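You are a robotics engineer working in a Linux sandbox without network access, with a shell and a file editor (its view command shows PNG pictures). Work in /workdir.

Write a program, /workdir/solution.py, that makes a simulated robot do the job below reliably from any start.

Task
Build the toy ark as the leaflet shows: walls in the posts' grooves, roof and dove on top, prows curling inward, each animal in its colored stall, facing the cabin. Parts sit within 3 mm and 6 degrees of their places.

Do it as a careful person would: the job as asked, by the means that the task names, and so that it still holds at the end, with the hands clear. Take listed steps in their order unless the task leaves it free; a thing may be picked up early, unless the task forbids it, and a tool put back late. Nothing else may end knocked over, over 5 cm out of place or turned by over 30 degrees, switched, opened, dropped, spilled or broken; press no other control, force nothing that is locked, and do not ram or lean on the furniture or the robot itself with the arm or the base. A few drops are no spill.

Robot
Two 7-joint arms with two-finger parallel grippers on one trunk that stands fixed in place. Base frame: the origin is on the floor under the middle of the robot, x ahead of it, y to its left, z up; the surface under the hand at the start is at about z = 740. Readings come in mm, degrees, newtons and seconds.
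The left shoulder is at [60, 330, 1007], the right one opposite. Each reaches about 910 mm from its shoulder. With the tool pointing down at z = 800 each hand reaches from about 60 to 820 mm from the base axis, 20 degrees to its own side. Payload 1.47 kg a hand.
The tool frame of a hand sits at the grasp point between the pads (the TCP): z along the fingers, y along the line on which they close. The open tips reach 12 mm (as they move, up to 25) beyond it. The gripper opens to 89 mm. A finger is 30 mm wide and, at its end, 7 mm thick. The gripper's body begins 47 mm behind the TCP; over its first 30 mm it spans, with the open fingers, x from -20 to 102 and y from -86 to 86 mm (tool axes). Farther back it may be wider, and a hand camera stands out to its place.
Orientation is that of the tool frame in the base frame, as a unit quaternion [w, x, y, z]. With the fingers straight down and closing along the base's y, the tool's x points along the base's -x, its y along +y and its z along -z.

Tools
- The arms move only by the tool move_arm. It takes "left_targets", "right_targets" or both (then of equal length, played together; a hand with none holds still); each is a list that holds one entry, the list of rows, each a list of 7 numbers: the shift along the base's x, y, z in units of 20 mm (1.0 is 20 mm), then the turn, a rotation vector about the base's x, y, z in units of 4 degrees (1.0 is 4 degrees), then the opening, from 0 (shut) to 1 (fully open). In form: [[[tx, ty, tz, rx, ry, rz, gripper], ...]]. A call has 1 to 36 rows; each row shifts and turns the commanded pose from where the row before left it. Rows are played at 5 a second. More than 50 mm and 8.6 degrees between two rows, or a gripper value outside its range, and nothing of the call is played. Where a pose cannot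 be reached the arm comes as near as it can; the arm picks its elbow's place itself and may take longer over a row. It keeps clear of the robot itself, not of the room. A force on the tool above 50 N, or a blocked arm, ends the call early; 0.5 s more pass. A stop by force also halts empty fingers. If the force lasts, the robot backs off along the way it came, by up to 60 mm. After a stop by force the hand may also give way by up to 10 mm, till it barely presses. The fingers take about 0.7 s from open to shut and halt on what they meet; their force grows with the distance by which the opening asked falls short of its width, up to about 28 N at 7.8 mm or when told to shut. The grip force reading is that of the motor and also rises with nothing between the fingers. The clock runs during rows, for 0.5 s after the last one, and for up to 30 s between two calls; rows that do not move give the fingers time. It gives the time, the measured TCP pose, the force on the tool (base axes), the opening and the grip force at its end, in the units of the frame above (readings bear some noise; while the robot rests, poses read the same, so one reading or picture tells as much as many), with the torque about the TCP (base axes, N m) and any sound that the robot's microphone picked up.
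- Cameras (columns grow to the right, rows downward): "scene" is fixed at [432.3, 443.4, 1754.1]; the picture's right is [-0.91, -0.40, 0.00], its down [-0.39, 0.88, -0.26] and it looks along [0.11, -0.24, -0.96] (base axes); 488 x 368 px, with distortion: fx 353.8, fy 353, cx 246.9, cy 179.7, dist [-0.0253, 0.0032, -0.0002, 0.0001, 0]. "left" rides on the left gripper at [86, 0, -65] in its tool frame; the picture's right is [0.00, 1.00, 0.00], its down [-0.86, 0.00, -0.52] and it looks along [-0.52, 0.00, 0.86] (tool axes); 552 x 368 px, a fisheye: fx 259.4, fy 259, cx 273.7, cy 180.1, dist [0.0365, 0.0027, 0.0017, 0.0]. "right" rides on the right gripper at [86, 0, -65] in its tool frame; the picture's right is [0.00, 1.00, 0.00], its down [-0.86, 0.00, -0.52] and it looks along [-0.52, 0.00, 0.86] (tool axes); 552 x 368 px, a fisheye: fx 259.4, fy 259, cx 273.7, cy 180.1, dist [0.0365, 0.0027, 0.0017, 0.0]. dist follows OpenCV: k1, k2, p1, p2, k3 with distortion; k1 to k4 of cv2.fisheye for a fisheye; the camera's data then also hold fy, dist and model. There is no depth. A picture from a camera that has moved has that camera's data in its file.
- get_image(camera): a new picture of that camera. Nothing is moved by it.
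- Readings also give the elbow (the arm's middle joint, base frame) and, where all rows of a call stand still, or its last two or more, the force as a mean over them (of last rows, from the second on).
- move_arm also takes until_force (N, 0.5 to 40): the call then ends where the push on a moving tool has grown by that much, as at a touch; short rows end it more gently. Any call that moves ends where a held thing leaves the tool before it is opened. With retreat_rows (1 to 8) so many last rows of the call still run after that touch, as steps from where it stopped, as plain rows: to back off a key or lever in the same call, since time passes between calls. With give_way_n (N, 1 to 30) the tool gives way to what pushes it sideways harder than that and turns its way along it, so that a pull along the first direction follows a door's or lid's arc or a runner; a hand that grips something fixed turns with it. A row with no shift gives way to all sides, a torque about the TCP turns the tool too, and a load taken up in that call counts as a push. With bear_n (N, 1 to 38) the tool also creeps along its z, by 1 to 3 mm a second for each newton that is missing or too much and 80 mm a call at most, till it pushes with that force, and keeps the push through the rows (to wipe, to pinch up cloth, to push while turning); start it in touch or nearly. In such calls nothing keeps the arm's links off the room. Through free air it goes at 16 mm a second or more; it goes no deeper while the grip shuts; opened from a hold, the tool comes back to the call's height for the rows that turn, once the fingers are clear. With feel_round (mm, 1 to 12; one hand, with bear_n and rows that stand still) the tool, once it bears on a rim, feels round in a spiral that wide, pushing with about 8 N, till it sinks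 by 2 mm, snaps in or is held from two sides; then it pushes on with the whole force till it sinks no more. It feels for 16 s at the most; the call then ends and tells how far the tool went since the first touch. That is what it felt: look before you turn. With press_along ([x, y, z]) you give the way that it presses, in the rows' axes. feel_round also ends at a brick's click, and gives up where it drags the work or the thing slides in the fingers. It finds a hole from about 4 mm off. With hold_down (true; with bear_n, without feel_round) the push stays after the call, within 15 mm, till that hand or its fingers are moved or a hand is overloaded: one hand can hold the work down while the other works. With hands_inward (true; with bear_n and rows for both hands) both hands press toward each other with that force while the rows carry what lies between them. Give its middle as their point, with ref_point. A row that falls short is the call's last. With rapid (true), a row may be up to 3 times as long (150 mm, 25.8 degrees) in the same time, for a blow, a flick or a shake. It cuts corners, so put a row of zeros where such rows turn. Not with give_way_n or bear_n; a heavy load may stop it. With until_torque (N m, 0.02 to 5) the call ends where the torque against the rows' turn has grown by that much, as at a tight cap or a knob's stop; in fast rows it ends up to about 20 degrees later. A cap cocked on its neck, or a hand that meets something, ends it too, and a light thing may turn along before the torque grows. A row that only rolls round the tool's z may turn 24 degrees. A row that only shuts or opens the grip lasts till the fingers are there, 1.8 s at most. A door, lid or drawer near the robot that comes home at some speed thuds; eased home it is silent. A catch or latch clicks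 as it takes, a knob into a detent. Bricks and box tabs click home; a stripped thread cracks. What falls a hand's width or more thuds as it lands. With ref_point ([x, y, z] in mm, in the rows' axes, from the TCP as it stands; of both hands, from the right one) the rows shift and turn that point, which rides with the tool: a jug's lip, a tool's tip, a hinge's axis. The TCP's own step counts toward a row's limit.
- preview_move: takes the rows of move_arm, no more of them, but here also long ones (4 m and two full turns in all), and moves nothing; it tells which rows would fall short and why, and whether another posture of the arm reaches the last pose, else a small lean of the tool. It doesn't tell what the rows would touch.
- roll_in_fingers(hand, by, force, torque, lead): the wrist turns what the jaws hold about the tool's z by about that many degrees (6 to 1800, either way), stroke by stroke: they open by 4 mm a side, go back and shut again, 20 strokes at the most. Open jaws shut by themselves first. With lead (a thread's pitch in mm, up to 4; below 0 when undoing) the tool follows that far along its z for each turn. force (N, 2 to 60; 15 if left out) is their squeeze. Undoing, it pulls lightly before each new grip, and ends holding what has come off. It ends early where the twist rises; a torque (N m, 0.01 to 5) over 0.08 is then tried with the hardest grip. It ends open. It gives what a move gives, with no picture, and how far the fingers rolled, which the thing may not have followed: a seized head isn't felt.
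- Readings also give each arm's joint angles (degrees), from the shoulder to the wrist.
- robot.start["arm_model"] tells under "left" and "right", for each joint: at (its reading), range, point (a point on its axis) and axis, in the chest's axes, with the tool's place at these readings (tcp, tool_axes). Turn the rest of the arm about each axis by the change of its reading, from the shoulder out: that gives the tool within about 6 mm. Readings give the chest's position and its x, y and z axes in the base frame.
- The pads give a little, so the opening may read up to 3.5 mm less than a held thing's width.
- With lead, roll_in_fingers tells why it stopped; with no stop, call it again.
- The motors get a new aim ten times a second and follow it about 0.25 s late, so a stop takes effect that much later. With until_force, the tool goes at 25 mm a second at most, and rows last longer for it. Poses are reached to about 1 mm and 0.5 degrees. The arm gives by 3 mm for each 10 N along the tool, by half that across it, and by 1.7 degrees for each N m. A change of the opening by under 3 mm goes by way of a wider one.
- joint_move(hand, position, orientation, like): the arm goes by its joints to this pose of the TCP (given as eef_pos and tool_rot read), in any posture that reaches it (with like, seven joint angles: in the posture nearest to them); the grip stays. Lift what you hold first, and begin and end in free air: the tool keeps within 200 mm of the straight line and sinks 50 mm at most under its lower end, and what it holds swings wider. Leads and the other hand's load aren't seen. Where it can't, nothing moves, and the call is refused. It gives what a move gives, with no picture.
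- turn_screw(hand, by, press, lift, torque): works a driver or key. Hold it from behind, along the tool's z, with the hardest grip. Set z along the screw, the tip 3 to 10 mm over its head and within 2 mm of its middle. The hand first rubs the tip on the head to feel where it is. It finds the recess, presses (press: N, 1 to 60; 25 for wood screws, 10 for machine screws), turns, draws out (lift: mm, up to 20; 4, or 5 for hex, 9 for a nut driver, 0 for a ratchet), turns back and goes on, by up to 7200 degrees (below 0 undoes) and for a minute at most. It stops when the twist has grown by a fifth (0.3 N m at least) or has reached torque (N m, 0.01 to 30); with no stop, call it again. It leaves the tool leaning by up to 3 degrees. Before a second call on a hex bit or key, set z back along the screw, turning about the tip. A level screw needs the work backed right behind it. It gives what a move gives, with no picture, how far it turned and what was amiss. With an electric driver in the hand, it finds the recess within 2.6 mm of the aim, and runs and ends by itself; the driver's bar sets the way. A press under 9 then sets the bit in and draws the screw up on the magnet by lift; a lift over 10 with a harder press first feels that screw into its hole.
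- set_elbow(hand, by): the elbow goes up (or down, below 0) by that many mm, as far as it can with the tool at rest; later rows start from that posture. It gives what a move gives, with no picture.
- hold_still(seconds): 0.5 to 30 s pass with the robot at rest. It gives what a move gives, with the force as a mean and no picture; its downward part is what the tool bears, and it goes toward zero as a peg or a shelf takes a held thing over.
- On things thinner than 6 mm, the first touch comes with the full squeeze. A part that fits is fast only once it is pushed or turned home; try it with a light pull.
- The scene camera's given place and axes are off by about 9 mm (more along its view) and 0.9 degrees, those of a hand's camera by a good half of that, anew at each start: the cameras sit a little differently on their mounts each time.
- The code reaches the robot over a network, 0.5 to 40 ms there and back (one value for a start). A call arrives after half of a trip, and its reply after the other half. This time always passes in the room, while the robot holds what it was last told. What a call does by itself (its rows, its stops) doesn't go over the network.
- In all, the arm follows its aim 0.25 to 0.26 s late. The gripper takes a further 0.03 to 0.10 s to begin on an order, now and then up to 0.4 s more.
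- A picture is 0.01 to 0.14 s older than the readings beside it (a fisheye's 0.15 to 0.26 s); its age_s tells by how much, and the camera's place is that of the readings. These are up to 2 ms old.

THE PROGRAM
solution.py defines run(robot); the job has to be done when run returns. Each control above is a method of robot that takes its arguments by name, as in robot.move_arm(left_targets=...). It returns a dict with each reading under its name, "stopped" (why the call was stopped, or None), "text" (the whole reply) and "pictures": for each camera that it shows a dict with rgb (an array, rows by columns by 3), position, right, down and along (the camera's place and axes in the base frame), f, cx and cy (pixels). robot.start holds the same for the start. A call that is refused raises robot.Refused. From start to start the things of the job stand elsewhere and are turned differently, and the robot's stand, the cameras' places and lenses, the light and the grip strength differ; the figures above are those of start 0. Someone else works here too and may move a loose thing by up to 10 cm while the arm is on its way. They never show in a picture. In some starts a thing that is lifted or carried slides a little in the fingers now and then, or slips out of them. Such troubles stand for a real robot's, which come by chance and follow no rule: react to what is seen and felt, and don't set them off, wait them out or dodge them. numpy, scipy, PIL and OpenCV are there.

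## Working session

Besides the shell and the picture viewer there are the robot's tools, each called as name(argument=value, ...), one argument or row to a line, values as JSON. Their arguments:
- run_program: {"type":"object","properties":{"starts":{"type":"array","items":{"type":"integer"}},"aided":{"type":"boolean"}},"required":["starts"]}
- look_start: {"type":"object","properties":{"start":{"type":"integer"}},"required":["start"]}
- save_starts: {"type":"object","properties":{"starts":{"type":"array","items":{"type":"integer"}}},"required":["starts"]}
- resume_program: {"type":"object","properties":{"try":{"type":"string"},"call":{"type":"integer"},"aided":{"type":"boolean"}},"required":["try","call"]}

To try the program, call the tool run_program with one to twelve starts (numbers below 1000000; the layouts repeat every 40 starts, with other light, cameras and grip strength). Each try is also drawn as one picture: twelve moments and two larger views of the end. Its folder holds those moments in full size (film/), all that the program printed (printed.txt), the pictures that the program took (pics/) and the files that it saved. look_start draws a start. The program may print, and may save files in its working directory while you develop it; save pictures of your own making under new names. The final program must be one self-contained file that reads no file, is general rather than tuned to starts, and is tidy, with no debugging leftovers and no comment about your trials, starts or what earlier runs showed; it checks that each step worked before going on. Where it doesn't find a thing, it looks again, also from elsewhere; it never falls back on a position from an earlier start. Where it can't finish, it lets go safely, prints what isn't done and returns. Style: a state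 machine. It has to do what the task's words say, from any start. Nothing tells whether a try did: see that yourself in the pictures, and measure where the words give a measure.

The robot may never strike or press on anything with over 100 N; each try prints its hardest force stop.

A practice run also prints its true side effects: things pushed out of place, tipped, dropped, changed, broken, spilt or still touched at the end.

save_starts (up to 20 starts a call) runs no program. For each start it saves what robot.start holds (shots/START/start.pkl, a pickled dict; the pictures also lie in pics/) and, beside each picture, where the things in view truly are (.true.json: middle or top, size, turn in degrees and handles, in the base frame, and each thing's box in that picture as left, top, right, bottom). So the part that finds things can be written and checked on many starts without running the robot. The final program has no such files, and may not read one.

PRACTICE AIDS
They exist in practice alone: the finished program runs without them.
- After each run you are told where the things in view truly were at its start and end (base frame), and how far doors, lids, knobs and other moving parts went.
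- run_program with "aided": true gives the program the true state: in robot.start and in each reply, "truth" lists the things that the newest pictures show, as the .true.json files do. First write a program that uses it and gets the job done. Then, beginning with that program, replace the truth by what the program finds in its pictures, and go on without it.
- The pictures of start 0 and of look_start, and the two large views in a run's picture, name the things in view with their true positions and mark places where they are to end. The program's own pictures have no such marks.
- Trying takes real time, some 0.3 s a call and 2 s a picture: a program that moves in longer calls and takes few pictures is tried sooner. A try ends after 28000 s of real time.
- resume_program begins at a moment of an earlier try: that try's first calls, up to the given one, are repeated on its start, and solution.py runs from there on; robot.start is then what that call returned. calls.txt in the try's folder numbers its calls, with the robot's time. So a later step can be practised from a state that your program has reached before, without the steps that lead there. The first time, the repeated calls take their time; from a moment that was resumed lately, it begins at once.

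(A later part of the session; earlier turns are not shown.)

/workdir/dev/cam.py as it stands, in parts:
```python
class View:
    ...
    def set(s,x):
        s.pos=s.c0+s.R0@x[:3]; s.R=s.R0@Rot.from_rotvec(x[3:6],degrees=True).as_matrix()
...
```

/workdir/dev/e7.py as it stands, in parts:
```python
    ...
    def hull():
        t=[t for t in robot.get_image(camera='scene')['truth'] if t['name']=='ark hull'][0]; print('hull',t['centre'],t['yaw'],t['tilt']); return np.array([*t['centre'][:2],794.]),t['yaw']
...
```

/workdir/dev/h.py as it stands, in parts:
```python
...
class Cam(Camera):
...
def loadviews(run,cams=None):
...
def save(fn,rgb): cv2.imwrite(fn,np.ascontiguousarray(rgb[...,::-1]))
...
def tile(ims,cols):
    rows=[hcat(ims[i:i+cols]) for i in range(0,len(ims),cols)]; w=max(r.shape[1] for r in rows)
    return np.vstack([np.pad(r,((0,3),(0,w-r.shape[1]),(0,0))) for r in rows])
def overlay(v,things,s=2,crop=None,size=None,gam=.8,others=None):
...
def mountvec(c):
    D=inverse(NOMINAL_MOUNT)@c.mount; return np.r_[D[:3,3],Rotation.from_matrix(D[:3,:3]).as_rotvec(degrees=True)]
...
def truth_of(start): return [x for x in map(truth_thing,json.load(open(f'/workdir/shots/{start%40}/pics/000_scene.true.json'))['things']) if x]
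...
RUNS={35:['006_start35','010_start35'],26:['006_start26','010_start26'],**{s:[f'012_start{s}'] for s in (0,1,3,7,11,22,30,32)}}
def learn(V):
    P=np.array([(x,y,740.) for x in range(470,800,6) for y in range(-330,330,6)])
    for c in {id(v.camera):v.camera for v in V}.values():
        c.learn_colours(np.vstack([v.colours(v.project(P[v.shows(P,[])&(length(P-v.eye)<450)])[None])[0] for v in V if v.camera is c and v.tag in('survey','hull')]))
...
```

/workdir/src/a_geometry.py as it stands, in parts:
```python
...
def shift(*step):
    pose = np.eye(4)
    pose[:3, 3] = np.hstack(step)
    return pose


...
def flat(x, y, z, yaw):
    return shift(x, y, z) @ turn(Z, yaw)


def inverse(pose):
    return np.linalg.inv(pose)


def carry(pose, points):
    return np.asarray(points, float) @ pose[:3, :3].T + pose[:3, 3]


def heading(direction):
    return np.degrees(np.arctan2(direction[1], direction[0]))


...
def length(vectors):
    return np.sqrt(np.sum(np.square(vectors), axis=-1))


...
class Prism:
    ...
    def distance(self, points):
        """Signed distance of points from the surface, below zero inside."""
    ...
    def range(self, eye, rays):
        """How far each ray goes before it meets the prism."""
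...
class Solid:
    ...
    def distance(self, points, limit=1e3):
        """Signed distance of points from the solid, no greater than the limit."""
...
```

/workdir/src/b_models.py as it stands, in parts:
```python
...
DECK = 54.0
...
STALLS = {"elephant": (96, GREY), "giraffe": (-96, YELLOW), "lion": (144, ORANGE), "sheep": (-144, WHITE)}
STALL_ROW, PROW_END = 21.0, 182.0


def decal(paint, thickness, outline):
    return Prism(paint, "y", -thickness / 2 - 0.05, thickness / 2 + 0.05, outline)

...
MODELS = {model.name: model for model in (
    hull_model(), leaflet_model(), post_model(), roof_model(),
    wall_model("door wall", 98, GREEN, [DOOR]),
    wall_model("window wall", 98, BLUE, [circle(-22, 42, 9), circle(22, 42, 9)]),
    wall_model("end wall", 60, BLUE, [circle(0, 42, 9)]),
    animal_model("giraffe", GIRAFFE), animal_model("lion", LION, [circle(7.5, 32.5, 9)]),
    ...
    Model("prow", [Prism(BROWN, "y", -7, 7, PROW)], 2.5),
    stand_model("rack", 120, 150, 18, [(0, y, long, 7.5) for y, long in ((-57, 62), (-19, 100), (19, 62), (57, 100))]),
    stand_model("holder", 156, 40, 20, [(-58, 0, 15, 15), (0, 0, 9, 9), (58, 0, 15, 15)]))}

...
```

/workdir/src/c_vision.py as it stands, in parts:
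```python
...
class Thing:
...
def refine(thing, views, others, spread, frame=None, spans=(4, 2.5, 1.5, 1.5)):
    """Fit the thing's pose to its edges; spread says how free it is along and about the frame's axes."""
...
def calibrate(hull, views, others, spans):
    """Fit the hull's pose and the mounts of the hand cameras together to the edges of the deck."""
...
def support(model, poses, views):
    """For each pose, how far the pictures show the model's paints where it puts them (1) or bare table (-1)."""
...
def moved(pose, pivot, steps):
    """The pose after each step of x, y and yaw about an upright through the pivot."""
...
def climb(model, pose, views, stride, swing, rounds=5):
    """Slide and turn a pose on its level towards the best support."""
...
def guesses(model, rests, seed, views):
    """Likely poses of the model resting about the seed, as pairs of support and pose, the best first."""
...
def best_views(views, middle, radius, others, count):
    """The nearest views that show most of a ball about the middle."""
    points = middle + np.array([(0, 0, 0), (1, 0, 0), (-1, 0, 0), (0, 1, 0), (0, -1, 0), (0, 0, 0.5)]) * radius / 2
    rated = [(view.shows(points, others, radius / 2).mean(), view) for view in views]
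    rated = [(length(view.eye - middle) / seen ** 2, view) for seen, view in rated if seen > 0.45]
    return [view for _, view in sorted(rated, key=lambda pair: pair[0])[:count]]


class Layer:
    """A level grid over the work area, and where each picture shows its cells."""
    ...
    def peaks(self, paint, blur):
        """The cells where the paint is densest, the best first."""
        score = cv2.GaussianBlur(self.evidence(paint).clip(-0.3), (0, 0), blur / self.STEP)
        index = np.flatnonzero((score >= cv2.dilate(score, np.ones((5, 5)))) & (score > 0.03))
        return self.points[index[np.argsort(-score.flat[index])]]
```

View /workdir/view/a.png

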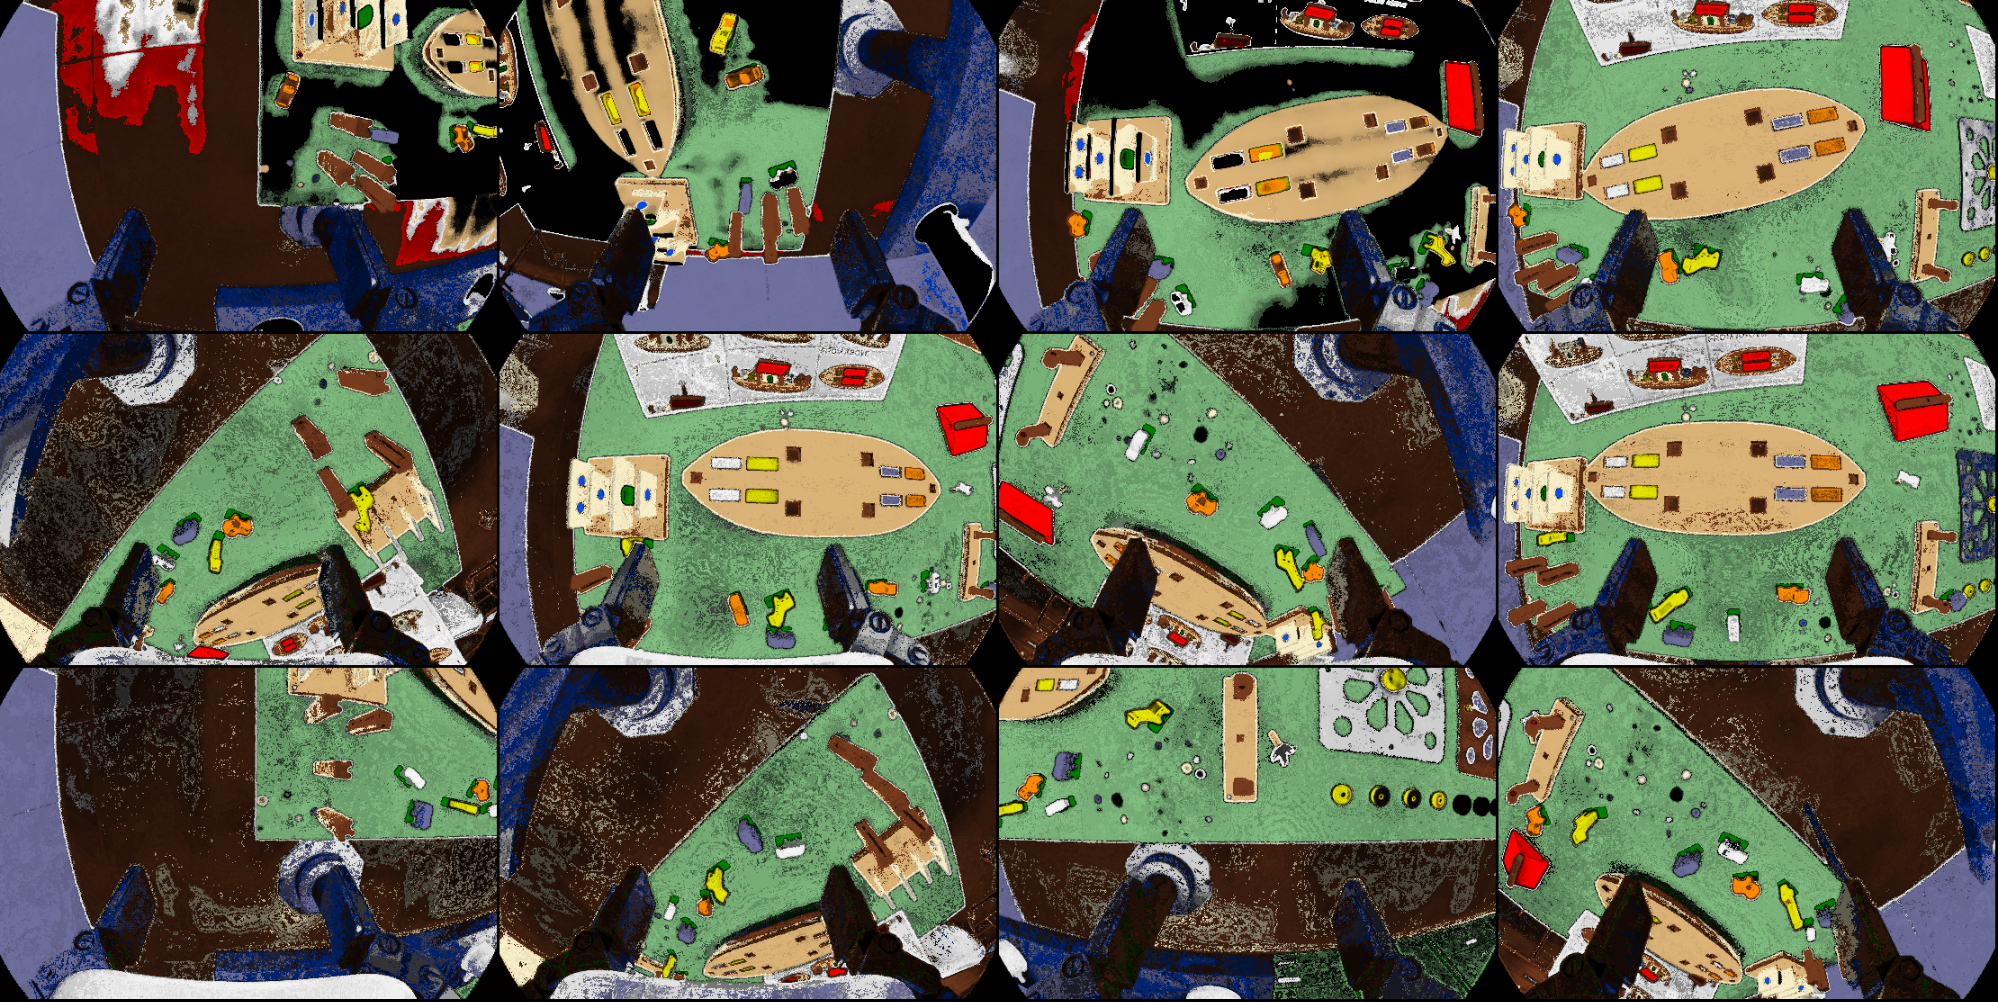

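```bash
cd /workdir; cat > src/d_scene.py <<'E'

# ------------------------------------------------------------------ what stands where

STOCK = {"hull": 1, "leaflet": 1, "rack": 1, "holder": 1, "post": 4, "door wall": 1, "window wall": 1, "end wall": 2,
         "elephant": 2, "giraffe": 2, "lion": 2, "sheep": 2, "prow": 2, "roof": 1, "dove": 1}
FIXTURES = ("hull", "leaflet", "rack", "holder")
WALLS = ("door wall", "window wall", "end wall")
ON_LEVEL = (4, 4, 0.01, 0.01, 0.01, 6)
IN_SLOT = (1, 1, 0.2, 2, 2, 1)


class Scene:
    def __init__(self):
        self.things = [Thing(name) for name, count in STOCK.items() for _ in range(count)]
        self.hull, self.leaflet, self.rack, self.holder = self.things[:4]
        self.table = 740.0
        self.bare = None

    def known(self, *but):
        return [thing for thing in self.things if thing.pose is not None and thing not in but]

    def missing(self):
        return [thing for thing in self.things if thing.pose is None]

    def slots(self, name):
        """Where the rack or the holder can take such a part."""
        if name in WALLS and self.rack.pose is not None:
            return [self.rack.pose @ shift(0, y, SLOT_FLOOR) for y, long in RACK_SLOTS
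                    if long > 2 * MODELS[name].bounds[1, 0]]
        if name in ("prow", "dove") and self.holder.pose is not None:
            return [self.holder.pose @ flat(x, 0, SLOT_FLOOR, yaw) for x, wide in HOLDER_SLOTS
                    for yaw in (0, 90, 180, 270) if (wide > 12) == (name == "prow")]
        return []

    def clashes(self, trial, others):
        """Whether the trial would share its room with one of the others."""
        points = carry(trial.pose, trial.model.cloud[::3])
        return any((other.model.distance(carry(inverse(other.pose), points), 1) < -1).mean() > 0.3 or
                   length(other.middle - trial.middle) < 12 for other in others
                   if length(other.middle - trial.middle) < other.model.radius + trial.model.radius)

    def rate(self, name, found, views, spread):
        """Fit the best guesses to the edges; gives pairs of merit and thing."""
        rated = []
        for score, pose in found[:8]:
            trial = Thing(name, pose)
            if score > max(0.25, found[0][0] - 0.12) and not self.clashes(trial, self.known()):
                share, _ = refine(trial, views, self.known(), spread)
                rated.append((share + support(trial.model, trial.pose[None], views)[0], trial))
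        return rated

    def adopt(self, rated, least):
        """Give the best of the rated poses to the things that are missing."""
        for merit, trial in sorted(rated, key=lambda pair: -pair[0]):
            wanted = [thing for thing in self.missing() if thing.name == trial.name]
            if merit > least and wanted and not self.clashes(trial, self.known()):
                wanted[0].pose, wanted[0].merit = trial.pose, merit

    def search(self, names, views, height, floor=0.0, fallen=False, least=1.0):
        """Look for the missing things of these names, at a height above the table or another floor."""
        names = [thing.name for thing in self.missing() if thing.name in names]
        if not names:
            return
        layer, rated = Layer(views, self.table + floor + height, self.known()), []
        for name in sorted(set(names)):
            model = MODELS[name]
            seeds = layer.peaks(np.bincount(model.skin_paints).argmax(), model.radius / 5)
            for seed in seeds[:names.count(name) + 5]:
                near = best_views(views, seed, model.radius, self.known(), 6)
                if near:
                    rests = model.rests[1:] if fallen else model.rests[:1]
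                    rated += self.rate(name, guesses(model, rests, seed - Z * height, near), near, ON_LEVEL)
        self.adopt(rated, least)

    def search_slots(self, views):
        """Look for missing parts in the rack and the holder."""
        rated = []
        for name in sorted({thing.name for thing in self.missing()}):
            model = MODELS[name]
            for pose in self.slots(name):
                near = best_views(views, carry(pose, model.middle), 20, self.known(), 8)
                if near:
                    rated += self.rate(name, [(support(model, pose[None], near)[0], pose)], near, IN_SLOT)
        self.adopt(rated, 0.9)

    def search_leaflet(self, views):
        """The leaflet leans somewhere behind the hull, facing the robot."""
        model, start = self.leaflet.model, shift(self.hull.pose[:2, 3], self.table)
        poses = moved(start, start[:3, 3], list(itertools.product(range(60, 300, 20), range(-240, 241, 40), (-12, 0, 12))))
        near = best_views(views, start[:3, 3] + 160 * X, 150, [], 6)
        score, pose = climb(model, poses[support(model, poses, near).argmax()], near, 22, 6, 8)
        if score > 0.3:
            self.leaflet.pose, self.leaflet.merit = pose, score

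E
python - <<'E'
s=open('/workdir/src/b_models.py').read()
s=s.replace('''STALL_ROW, PROW_END = 21.0, 182.0
''','''STALL_ROW, PROW_END = 21.0, 182.0
RACK_SLOTS = [(-57, 100), (-19, 100), (19, 100), (57, 100)]
HOLDER_SLOTS = [(-58, 15), (0, 9), (58, 15)]
SLOT_FLOOR = 6.0
''')
s=s.replace('''[(0, y, long, 7.5) for y, long in ((-57, 62), (-19, 100), (19, 62), (57, 100))]''','[(0, y, long, 7.5) for y, long in RACK_SLOTS]').replace('''[(-58, 0, 15, 15), (0, 0, 9, 9), (58, 0, 15, 15)]''','[(x, 0, wide, wide) for x, wide in HOLDER_SLOTS]')
open('/workdir/src/b_models.py','w').write(s)
E
cat > /tmp/t8.py <<'E'
exec(open('/workdir/dev/h.py').read())
out={}
for st in map(int,sys.argv[1:]):
    cams={'left':Cam(),'right':Cam()}; V=sum([loadviews(r,cams) for r in RUNS[st]],[]); t=time.time(); learn(V); S=Scene(); tt=[]
    far=[v for v in V if v.tag=='survey'] or V
    S.search(['hull'],far,DECK,least=.7); tt.append(time.time()-t)
    if S.hull.pose is None: print(st,'no hull'); continue
    calibrate(S.hull,far,[],(10,7,4)); sh=calibrate(S.hull,V,[],(10,8,6,4,2.5,1.5,1.5)); S.table=S.hull.pose[2,3]; tt.append(time.time()-t)
    S.search_leaflet(V); tt.append(time.time()-t)
    S.search(['rack','holder','roof'],V,20,least=.7); tt.append(time.time()-t)
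    S.search_slots(V); tt.append(time.time()-t)
    S.search(STOCK.keys()-set(FIXTURES+WALLS+('prow',)),V,30); tt.append(time.time()-t)
    S.search(STOCK.keys()-set(FIXTURES),V,6,fallen=True); tt.append(time.time()-t)
    msg=[]
    for T in truth_of(st):
        c=[x for x in S.known() if x.name==T.name]
        if not c: continue
        x=min(c,key=lambda x:length(x.middle-T.middle)); e=length((x.middle-T.middle)[:2]); a=(heading(x.pose[:3,0])-heading(T.pose[:3,0])+180)%360-180
        if T.name in WALLS+('roof',): a=(a+90)%180-90
        if e>1.3 or abs(a)>2: msg.append(f'{T.name} {e:.1f} {a:.0f}')
    print(st,'%.2f'%sh,np.round(tt,0),'missing',[x.name for x in S.missing()],msg,'\n  ',' '.join(f'{x.name[:3]}{x.merit:.2f}' for x in S.known()))
    pickle.dump(([(x.name,x.pose) for x in S.known()],{k:mountvec(c) for k,c in cams.items()}),open(f'/workdir/dev/scene{st}.pkl','wb'))
save('/workdir/view/a.png',tile([overlay(V[i],S.known(),1.8) for i in (0,2,10,15)],2))
E
export OMP_NUM_THREADS=1 OPENBLAS_NUM_THREADS=1; python /tmp/t8.py 0 1 3 7 & python /tmp/t8.py 11 30 32 35 26 22; wait
```

```text
0 0.83 [ 4.  6.  7. 17. 20. 40. 52.] missing [] ['post 1.5 1', 'window wall 1.4 -0', 'end wall 1.6 -0', 'dove 536.0 46'] 
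   hul0.91 lea0.39 rac1.14 hol1.47 pos1.55 pos1.53 pos1.49 pos1.47 doo1.38 win1.36 end1.47 end1.32 ele1.21 ele1.20 gir1.40 gir1.34 lio1.27 lio1.25 she1.29 she1.25 pro1.68 pro1.61 roo1.59 dov1.11
1 0.77 [ 3.  5.  5. 13. 16. 39. 67.] missing ['door wall', 'window wall', 'end wall', 'end wall'] ['post 2.8 20', 'post 0.5 90', 'sheep 353.5 -113'] 
   hul1.08 lea0.45 rac0.88 hol1.50 pos1.70 pos1.55 pos1.49 pos1.34 ele1.29 ele1.19 gir1.44 gir1.30 lio1.25 lio1.06 she1.39 she1.02 pro1.69 pro1.67 roo1.49 dov1.35
3 0.84 [ 4.  6.  6. 15. 18. 43. 60.] missing ['window wall'] ['post 67.6 -154', 'post 99.2 30', 'door wall 5.4 -11', 'end wall 4.1 -10', 'end wall 79.9 -10', 'dove 276.2 130'] 
   hul1.01 lea0.48 rac1.01 hol1.47 pos1.67 pos1.60 pos1.03 pos1.01 doo0.92 end1.04 end0.99 ele1.22 ele1.15 gir1.38 gir1.30 lio1.27 lio1.20 she1.30 she1.28 pro1.68 pro1.61 roo1.56 dov1.00
7 0.86 [ 3.  4.  4. 11. 14. 31. 40.] missing ['sheep'] ['post 3.6 -113', 'post 0.2 -89', 'post 81.3 -93', 'dove 585.6 91', 'sheep 202.8 172'] 
   hul1.10 lea0.58 rac1.03 hol1.51 pos1.72 pos1.54 pos1.44 pos1.06 doo1.48 win1.45 end1.44 end1.38 ele1.27 ele1.23 gir1.43 gir1.35 lio1.38 lio1.30 she1.34 pro1.66 pro1.65 roo1.62 dov1.05
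11 0.86 [ 5.  7.  7. 17. 20. 42. 65.] missing ['sheep', 'dove'] ['post 1.5 70', 'post 63.2 151', 'post 0.5 90', 'window wall 7.3 -4', 'roof 8.3 -0', 'sheep 346.5 92'] 
   hul1.06 lea0.59 rac1.09 hol1.51 pos1.58 pos1.44 pos1.30 pos1.12 doo1.42 win1.06 end1.47 end1.39 ele1.25 ele1.18 gir1.44 gir1.40 lio1.39 lio1.32 she1.35 pro1.70 pro1.61 roo1.25
30 0.81 [ 5.  7.  7. 16. 19. 46. 59.] missing [] ['post 0.6 179', 'door wall 75.5 -4', 'window wall 76.4 -0', 'end wall 1.8 -2', 'dove 474.3 106'] 
   hul0.98 lea0.49 rac1.10 hol1.43 pos1.64 pos1.60 pos1.58 pos1.38 doo1.02 win1.47 end1.52 end1.24 ele1.20 ele1.08 gir1.41 gir1.36 lio1.28 lio1.25 she1.41 she1.30 pro1.62 pro1.49 roo1.35 dov1.09
32 0.85 [ 3.  4.  5. 15. 18. 41. 52.] missing ['sheep'] ['post 88.8 178', 'dove 401.9 111', 'sheep 797.7 101'] 
   hul1.19 lea0.59 rac1.08 hol1.49 pos1.63 pos1.62 pos1.61 pos1.20 doo1.40 win1.45 end1.51 end1.30 ele1.29 ele1.23 gir1.44 gir1.43 lio1.29 lio1.29 she1.26 pro1.65 pro1.63 roo1.49 dov1.02
35 0.83 [ 4.  6.  6. 14. 17. 41. 48.] missing [] ['post 0.2 2', 'post 32.5 -45', 'post 8.1 33', 'door wall 13.3 15', 'window wall 47.0 79', 'end wall 19.9 13', 'end wall 12.4 12'] 
   hul1.00 lea0.51 rac0.97 hol1.44 pos1.68 pos1.58 pos1.37 pos1.20 doo1.01 win1.35 end1.17 end1.00 ele1.34 ele1.14 gir1.44 gir1.39 lio1.33 lio1.22 she1.25 she1.23 pro1.54 pro1.51 roo1.39 dov1.45
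26 0.85 [ 3.  5.  6. 17. 21. 45. 69.] missing ['sheep', 'dove'] ['post 0.2 -90', 'post 109.8 -72', 'sheep 756.8 88'] 
   hul0.99 lea0.51 rac1.02 hol1.49 pos1.78 pos1.71 pos1.57 pos1.03 doo1.45 win1.36 end1.49 end1.35 ele1.42 ele1.33 gir1.55 gir1.51 lio1.33 lio1.32 she1.40 pro1.63 pro1.62 roo1.50
22 0.85 [ 4.  5.  6. 16. 20. 46. 54.] missing ['window wall'] ['door wall 2.1 -4', 'end wall 5.8 -7', 'end wall 1.0 -2', 'dove 737.8 38', 'sheep 1.3 0'] 
   hul1.18 lea0.61 rac0.96 hol1.50 pos1.68 pos1.64 pos1.63 pos1.51 doo1.12 end1.33 end1.03 ele1.24 ele1.19 gir1.45 gir1.37 lio1.35 lio1.25 she1.34 she1.27 pro1.63 pro1.62 roo1.41 dov1.03
```

View /workdir/view/a.png

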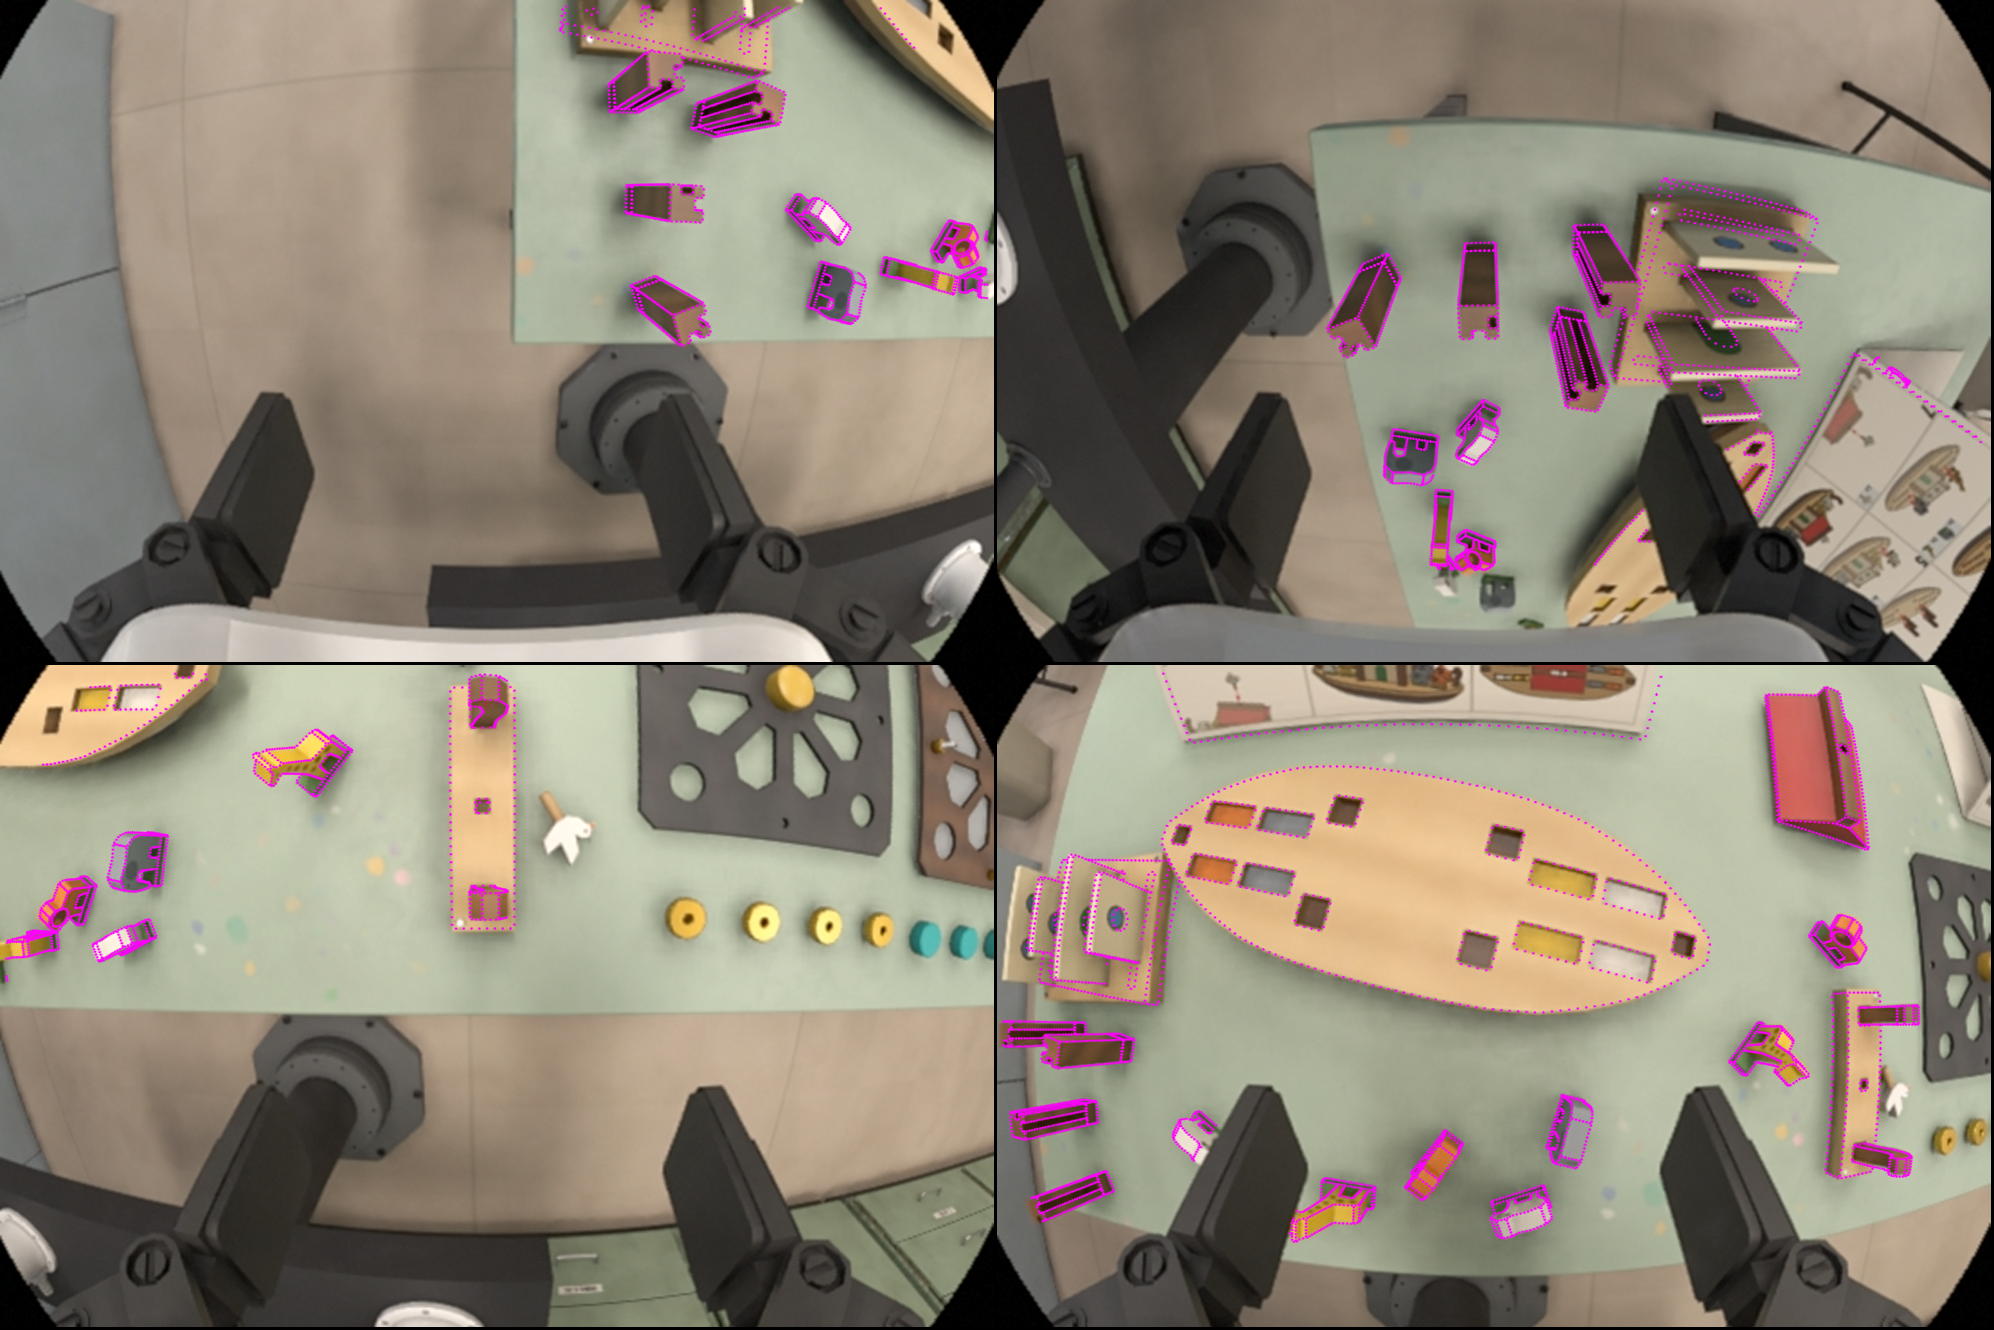

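```bash
cd /workdir; ls; wc -l src/*.py dev/*.py; cat src/a_geometry.py
```

```text
dev
pics
runs
shots
solution.py
src
start0
tools
view
  237 src/a_geometry.py
  131 src/b_models.py
  287 src/c_vision.py
   94 src/d_scene.py
   59 dev/ba.py
   33 dev/base.py
   39 dev/cam.py
   11 dev/e1.py
   20 dev/e2.py
    9 dev/e3.py
   54 dev/e4.py
   14 dev/e5.py
   48 dev/e6.py
   51 dev/e7.py
   37 dev/e8.py
   65 dev/h.py
   54 dev/kin.py
  126 dev/lib.py
   13 dev/side.py
 1382 total
import itertools
from functools import cached_property, lru_cache

import cv2
import numpy as np
from scipy.spatial import ConvexHull, cKDTree
from scipy.spatial.transform import Rotation

X, Y, Z = np.eye(3)


# ------------------------------------------------------------------ poses and solids

def shift(*step):
    pose = np.eye(4)
    pose[:3, 3] = np.hstack(step)
    return pose


def turn(axis, degrees=1.0):
    pose = np.eye(4)
    pose[:3, :3] = cv2.Rodrigues(np.radians(degrees) * np.asarray(axis, float))[0]
    return pose


def flat(x, y, z, yaw):
    return shift(x, y, z) @ turn(Z, yaw)


def inverse(pose):
    return np.linalg.inv(pose)


def carry(pose, points):
    return np.asarray(points, float) @ pose[:3, :3].T + pose[:3, 3]


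def heading(direction):
    return np.degrees(np.arctan2(direction[1], direction[0]))


def twist(start, end):
    """Rotation vector, in degrees and base axes, from one pose to another."""
    return Rotation.from_matrix(end[:3, :3] @ start[:3, :3].T).as_rotvec(degrees=True)


def length(vectors):
    return np.sqrt(np.sum(np.square(vectors), axis=-1))


def unit(vectors):
    return vectors / (length(vectors)[..., None] + 1e-12)


def oblong(x, y, long, wide):
    return [(x + a * long / 2, y + b * wide / 2) for a, b in ((-1, -1), (1, -1), (1, 1), (-1, 1))]


def circle(x, y, radius, corners=12):
    angles = np.arange(corners) * 2 * np.pi / corners
    return np.c_[x + radius * np.cos(angles), y + radius * np.sin(angles)]


class Prism:
    """A polygon, with holes if any, drawn out along one axis and painted in one colour."""

    def __init__(self, paint, axis, low, high, outline, holes=()):
        self.paint, self.low, self.high = paint, low, high
        self.axes = {"x": np.array([Y, Z, X]), "y": np.array([X, Z, Y]), "z": np.eye(3)}[axis]
        loops = []
        for index, loop in enumerate([outline, *holes]):
            loop = np.array(loop, float)
            anticlockwise = cv2.contourArea(loop.astype("f4"), oriented=True) > 0
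            loops.append(loop if anticlockwise == (index == 0) else loop[::-1])
        self.corners = np.vstack(loops)
        self.sides = np.vstack([np.roll(loop, -1, 0) - loop for loop in loops])
        self.before = np.vstack([loop - np.roll(loop, 1, 0) for loop in loops])
        self.normals = unit(self.sides)[:, ::-1] * [1, -1]
        self.bounds = np.array([[*self.corners.min(0), low], [*self.corners.max(0), high]])

    def covers(self, points):
        across, up = points[:, :1] - self.corners[:, 0], points[:, 1:2] - self.corners[:, 1]
        spans = (up < 0) != (up < self.sides[:, 1])
        ahead = (across * self.sides[:, 1] < up * self.sides[:, 0]) == (self.sides[:, 1] > 0)
        return (spans & ahead).sum(1) % 2 == 1

    def distance(self, points):
        """Signed distance of points from the surface, below zero inside."""
        points = points @ self.axes.T
        offset = points[:, None, :2] - self.corners
        along = np.clip((offset * self.sides).sum(2) / (self.sides ** 2).sum(1), 0, 1)
        rim = length(offset - along[..., None] * self.sides).min(1) * np.where(self.covers(points), -1, 1)
        cap = np.maximum(self.low - points[:, 2], points[:, 2] - self.high)
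        return np.hypot(np.maximum(rim, 0), np.maximum(cap, 0)) + np.minimum(np.maximum(rim, cap), 0)

    def range(self, eye, rays):
        """How far each ray goes before it meets the prism."""
        eye, rays = self.axes @ eye, rays @ self.axes.T + 1e-9
        found = np.full(len(rays), np.inf)
        first, second = (self.bounds[0] - eye) / rays, (self.bounds[1] - eye) / rays
        enter, leave = np.minimum(first, second).max(1), np.maximum(first, second).min(1)
        near = np.flatnonzero((enter <= leave) & (leave > 0))
        if not len(near):
            return found
        rays = rays[near]
        offset = eye[:2] - self.corners
        height = (offset * self.normals).sum(1)
        front = height > 0
        sides = self.sides[front] / (self.sides[front] ** 2).sum(1)[:, None]
        reach = -height[front] / (rays[:, :2] @ self.normals[front].T)
        along = (offset[front] * sides).sum(1) + reach * (rays[:, :2] @ sides.T)
        level = eye[2] + reach * rays[:, 2:]
        met = (reach > 0) & (along >= 0) & (along <= 1) & (level >= self.low) & (level <= self.high)
        found[near] = np.where(met, reach, np.inf).min(1, initial=np.inf)
        if not self.low <= eye[2] <= self.high:
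            reach = (np.clip(eye[2], self.low, self.high) - eye[2]) / rays[:, 2]
            met = (reach > 0) & self.covers(eye + reach[:, None] * rays)
            found[near[met]] = reach[met]
        return found

    def edges(self, step):
        """Rows of point, direction and the normals of both faces, along all outward edges."""
        def spread(size):
            count = max(1, int(size / step + 0.43))
            return (np.arange(count) + 0.5) / count

        rows = []
        for corner, side, before, normal in zip(self.corners, self.sides, self.before, self.normals):
            for part, (level, cap) in itertools.product(spread(length(side)), ((self.low, -Z), (self.high, Z))):
                rows.append([[*corner + part * side, level], [*unit(side), 0], [*normal, 0], cap])
            if unit(before) @ normal > 0.55:
                for part in spread(self.high - self.low):
                    level = self.low + part * (self.high - self.low)
                    rows.append([[*corner, level], Z, [*normal, 0], [*unit(before)[::-1] * [1, -1], 0]])
        return np.array(rows) @ self.axes

    def skin(self, step):
        """Rows of point and normal, spread over all faces."""
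        def spread(low, high):
            count = max(1, round((high - low) / step))
            return low + (np.arange(count) + 0.5) * (high - low) / count

        grid = np.array(list(itertools.product(spread(*self.bounds[:, 0]), spread(*self.bounds[:, 1]))))
        rows = [[[*point, level], cap] for point in grid[self.covers(grid)]
                for level, cap in ((self.low, -Z), (self.high, Z))]
        for corner, side, normal in zip(self.corners, self.sides, self.normals):
            rows += [[[*corner + along * unit(side), level], [*normal, 0]]
                     for along in spread(0, length(side)) for level in spread(self.low, self.high)]
        return np.array(rows) @ self.axes


def block(paint, x, y, z):
    return Prism(paint, "z", *z, oblong(np.mean(x), np.mean(y), x[1] - x[0], y[1] - y[0]))


class Solid:
    """Prisms that move as one."""

    def __init__(self, prisms):
        self.prisms = prisms
        bounds = np.vstack([prism.bounds @ prism.axes for prism in prisms])
        self.bounds = np.array([bounds.min(0), bounds.max(0)])
        self.middle = self.bounds.mean(0)
        self.radius = length(self.bounds[1] - self.middle)

    def distance(self, points, limit=1e3):
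        """Signed distance of points from the solid, no greater than the limit."""
        found = np.full(len(points), float(limit))
        for prism in self.prisms:
            low, high = prism.bounds @ prism.axes
            near = ((points > low - limit) & (points < high + limit)).all(1)
            if near.any():
                found[near] = np.minimum(found[near], prism.distance(points[near]))
        return found

    def cast(self, pose, eye, rays):
        """Range and paint (-1 for a miss) where rays from the eye meet the solid at this pose."""
        eye, rays = (eye - pose[:3, 3]) @ pose[:3, :3], rays @ pose[:3, :3]
        ranges, paints = np.full(len(rays), np.inf), np.full(len(rays), -1)
        offset = self.middle - eye
        near = np.flatnonzero(offset @ offset - (rays @ offset) ** 2 < self.radius ** 2)
        if len(near):
            found = np.array([prism.range(eye, rays[near]) for prism in self.prisms])
            ranges[near] = found.min(0)
            paints[near] = np.array([prism.paint for prism in self.prisms])[found.argmin(0)]
        return ranges, np.where(np.isfinite(ranges), paints, -1)


class Model(Solid):
    """A solid with the sample points by which it is recognised, measured and avoided."""

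    def __init__(self, name, prisms, step):
        super().__init__(prisms)
        self.name = name
        edges = np.vstack([prism.edges(step) for prism in prisms])
        self.edges = edges[self.distance(edges[:, 0] + 0.1 * (edges[:, 2] + edges[:, 3]), 1) > 0]
        skins = [prism.skin(1.6 * step) for prism in prisms]
        paints = np.concatenate([[prism.paint] * len(skin) for prism, skin in zip(prisms, skins)])
        skin = np.vstack(skins)
        bare = self.distance(skin[:, 0] + 0.02 * skin[:, 1], 1) > 0
        self.skin, self.skin_paints = skin[bare], paints[bare]
        self.cloud = np.vstack([self.edges[:, 0], self.skin[:, 0]])

    @cached_property
    def probes(self):
        """A few skin samples with their paints, and weights by which small patches of paint count too."""
        chosen, weights = [], []
        for paint in np.unique(self.skin_paints):
            index = np.flatnonzero(self.skin_paints == paint)
            share = np.sqrt(len(index) / len(self.skin))
            index = np.random.default_rng(0).permutation(index)[:int(8 + 110 * share ** 2)]
            chosen += list(index)
            weights += [share / len(index)] * len(index)
        return self.skin[chosen], self.skin_paints[chosen], np.array(weights)

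    @cached_property
    def mass_centre(self):
        grid = np.stack(np.meshgrid(*(np.linspace(*ends, 21)[1::2] for ends in self.bounds.T)), -1).reshape(-1, 3)
        return grid[self.distance(grid, 1) < 0].mean(0)

    @cached_property
    def rests(self):
        """The poses in which it can stay on a level surface, its middle above the origin; upright first."""
        points = np.vstack([np.c_[prism.corners, np.full(len(prism.corners), level)] @ prism.axes
                            for prism in self.prisms for level in (prism.low, prism.high)])
        planes, downs = ConvexHull(points).equations, [-Z]
        for plane in planes[np.argsort(-planes @ [*self.mass_centre, 1])]:
            foot = self.mass_centre - plane[:3] * (plane @ [*self.mass_centre, 1])
            if (planes @ [*foot, 1]).max() < 0.01 and max(plane[:3] @ down for down in downs) < 0.98:
                downs.append(plane[:3])
        rests = []
        for down in downs:
            axis = np.cross(down, -Z) if abs(down[2]) < 0.9999 else Y
            rest = turn(unit(axis), np.degrees(np.arccos(-down[2])))
            rests.append(shift(-carry(rest, self.middle)[:2], -carry(rest, points)[:, 2].min()) @ rest)
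        return rests
```

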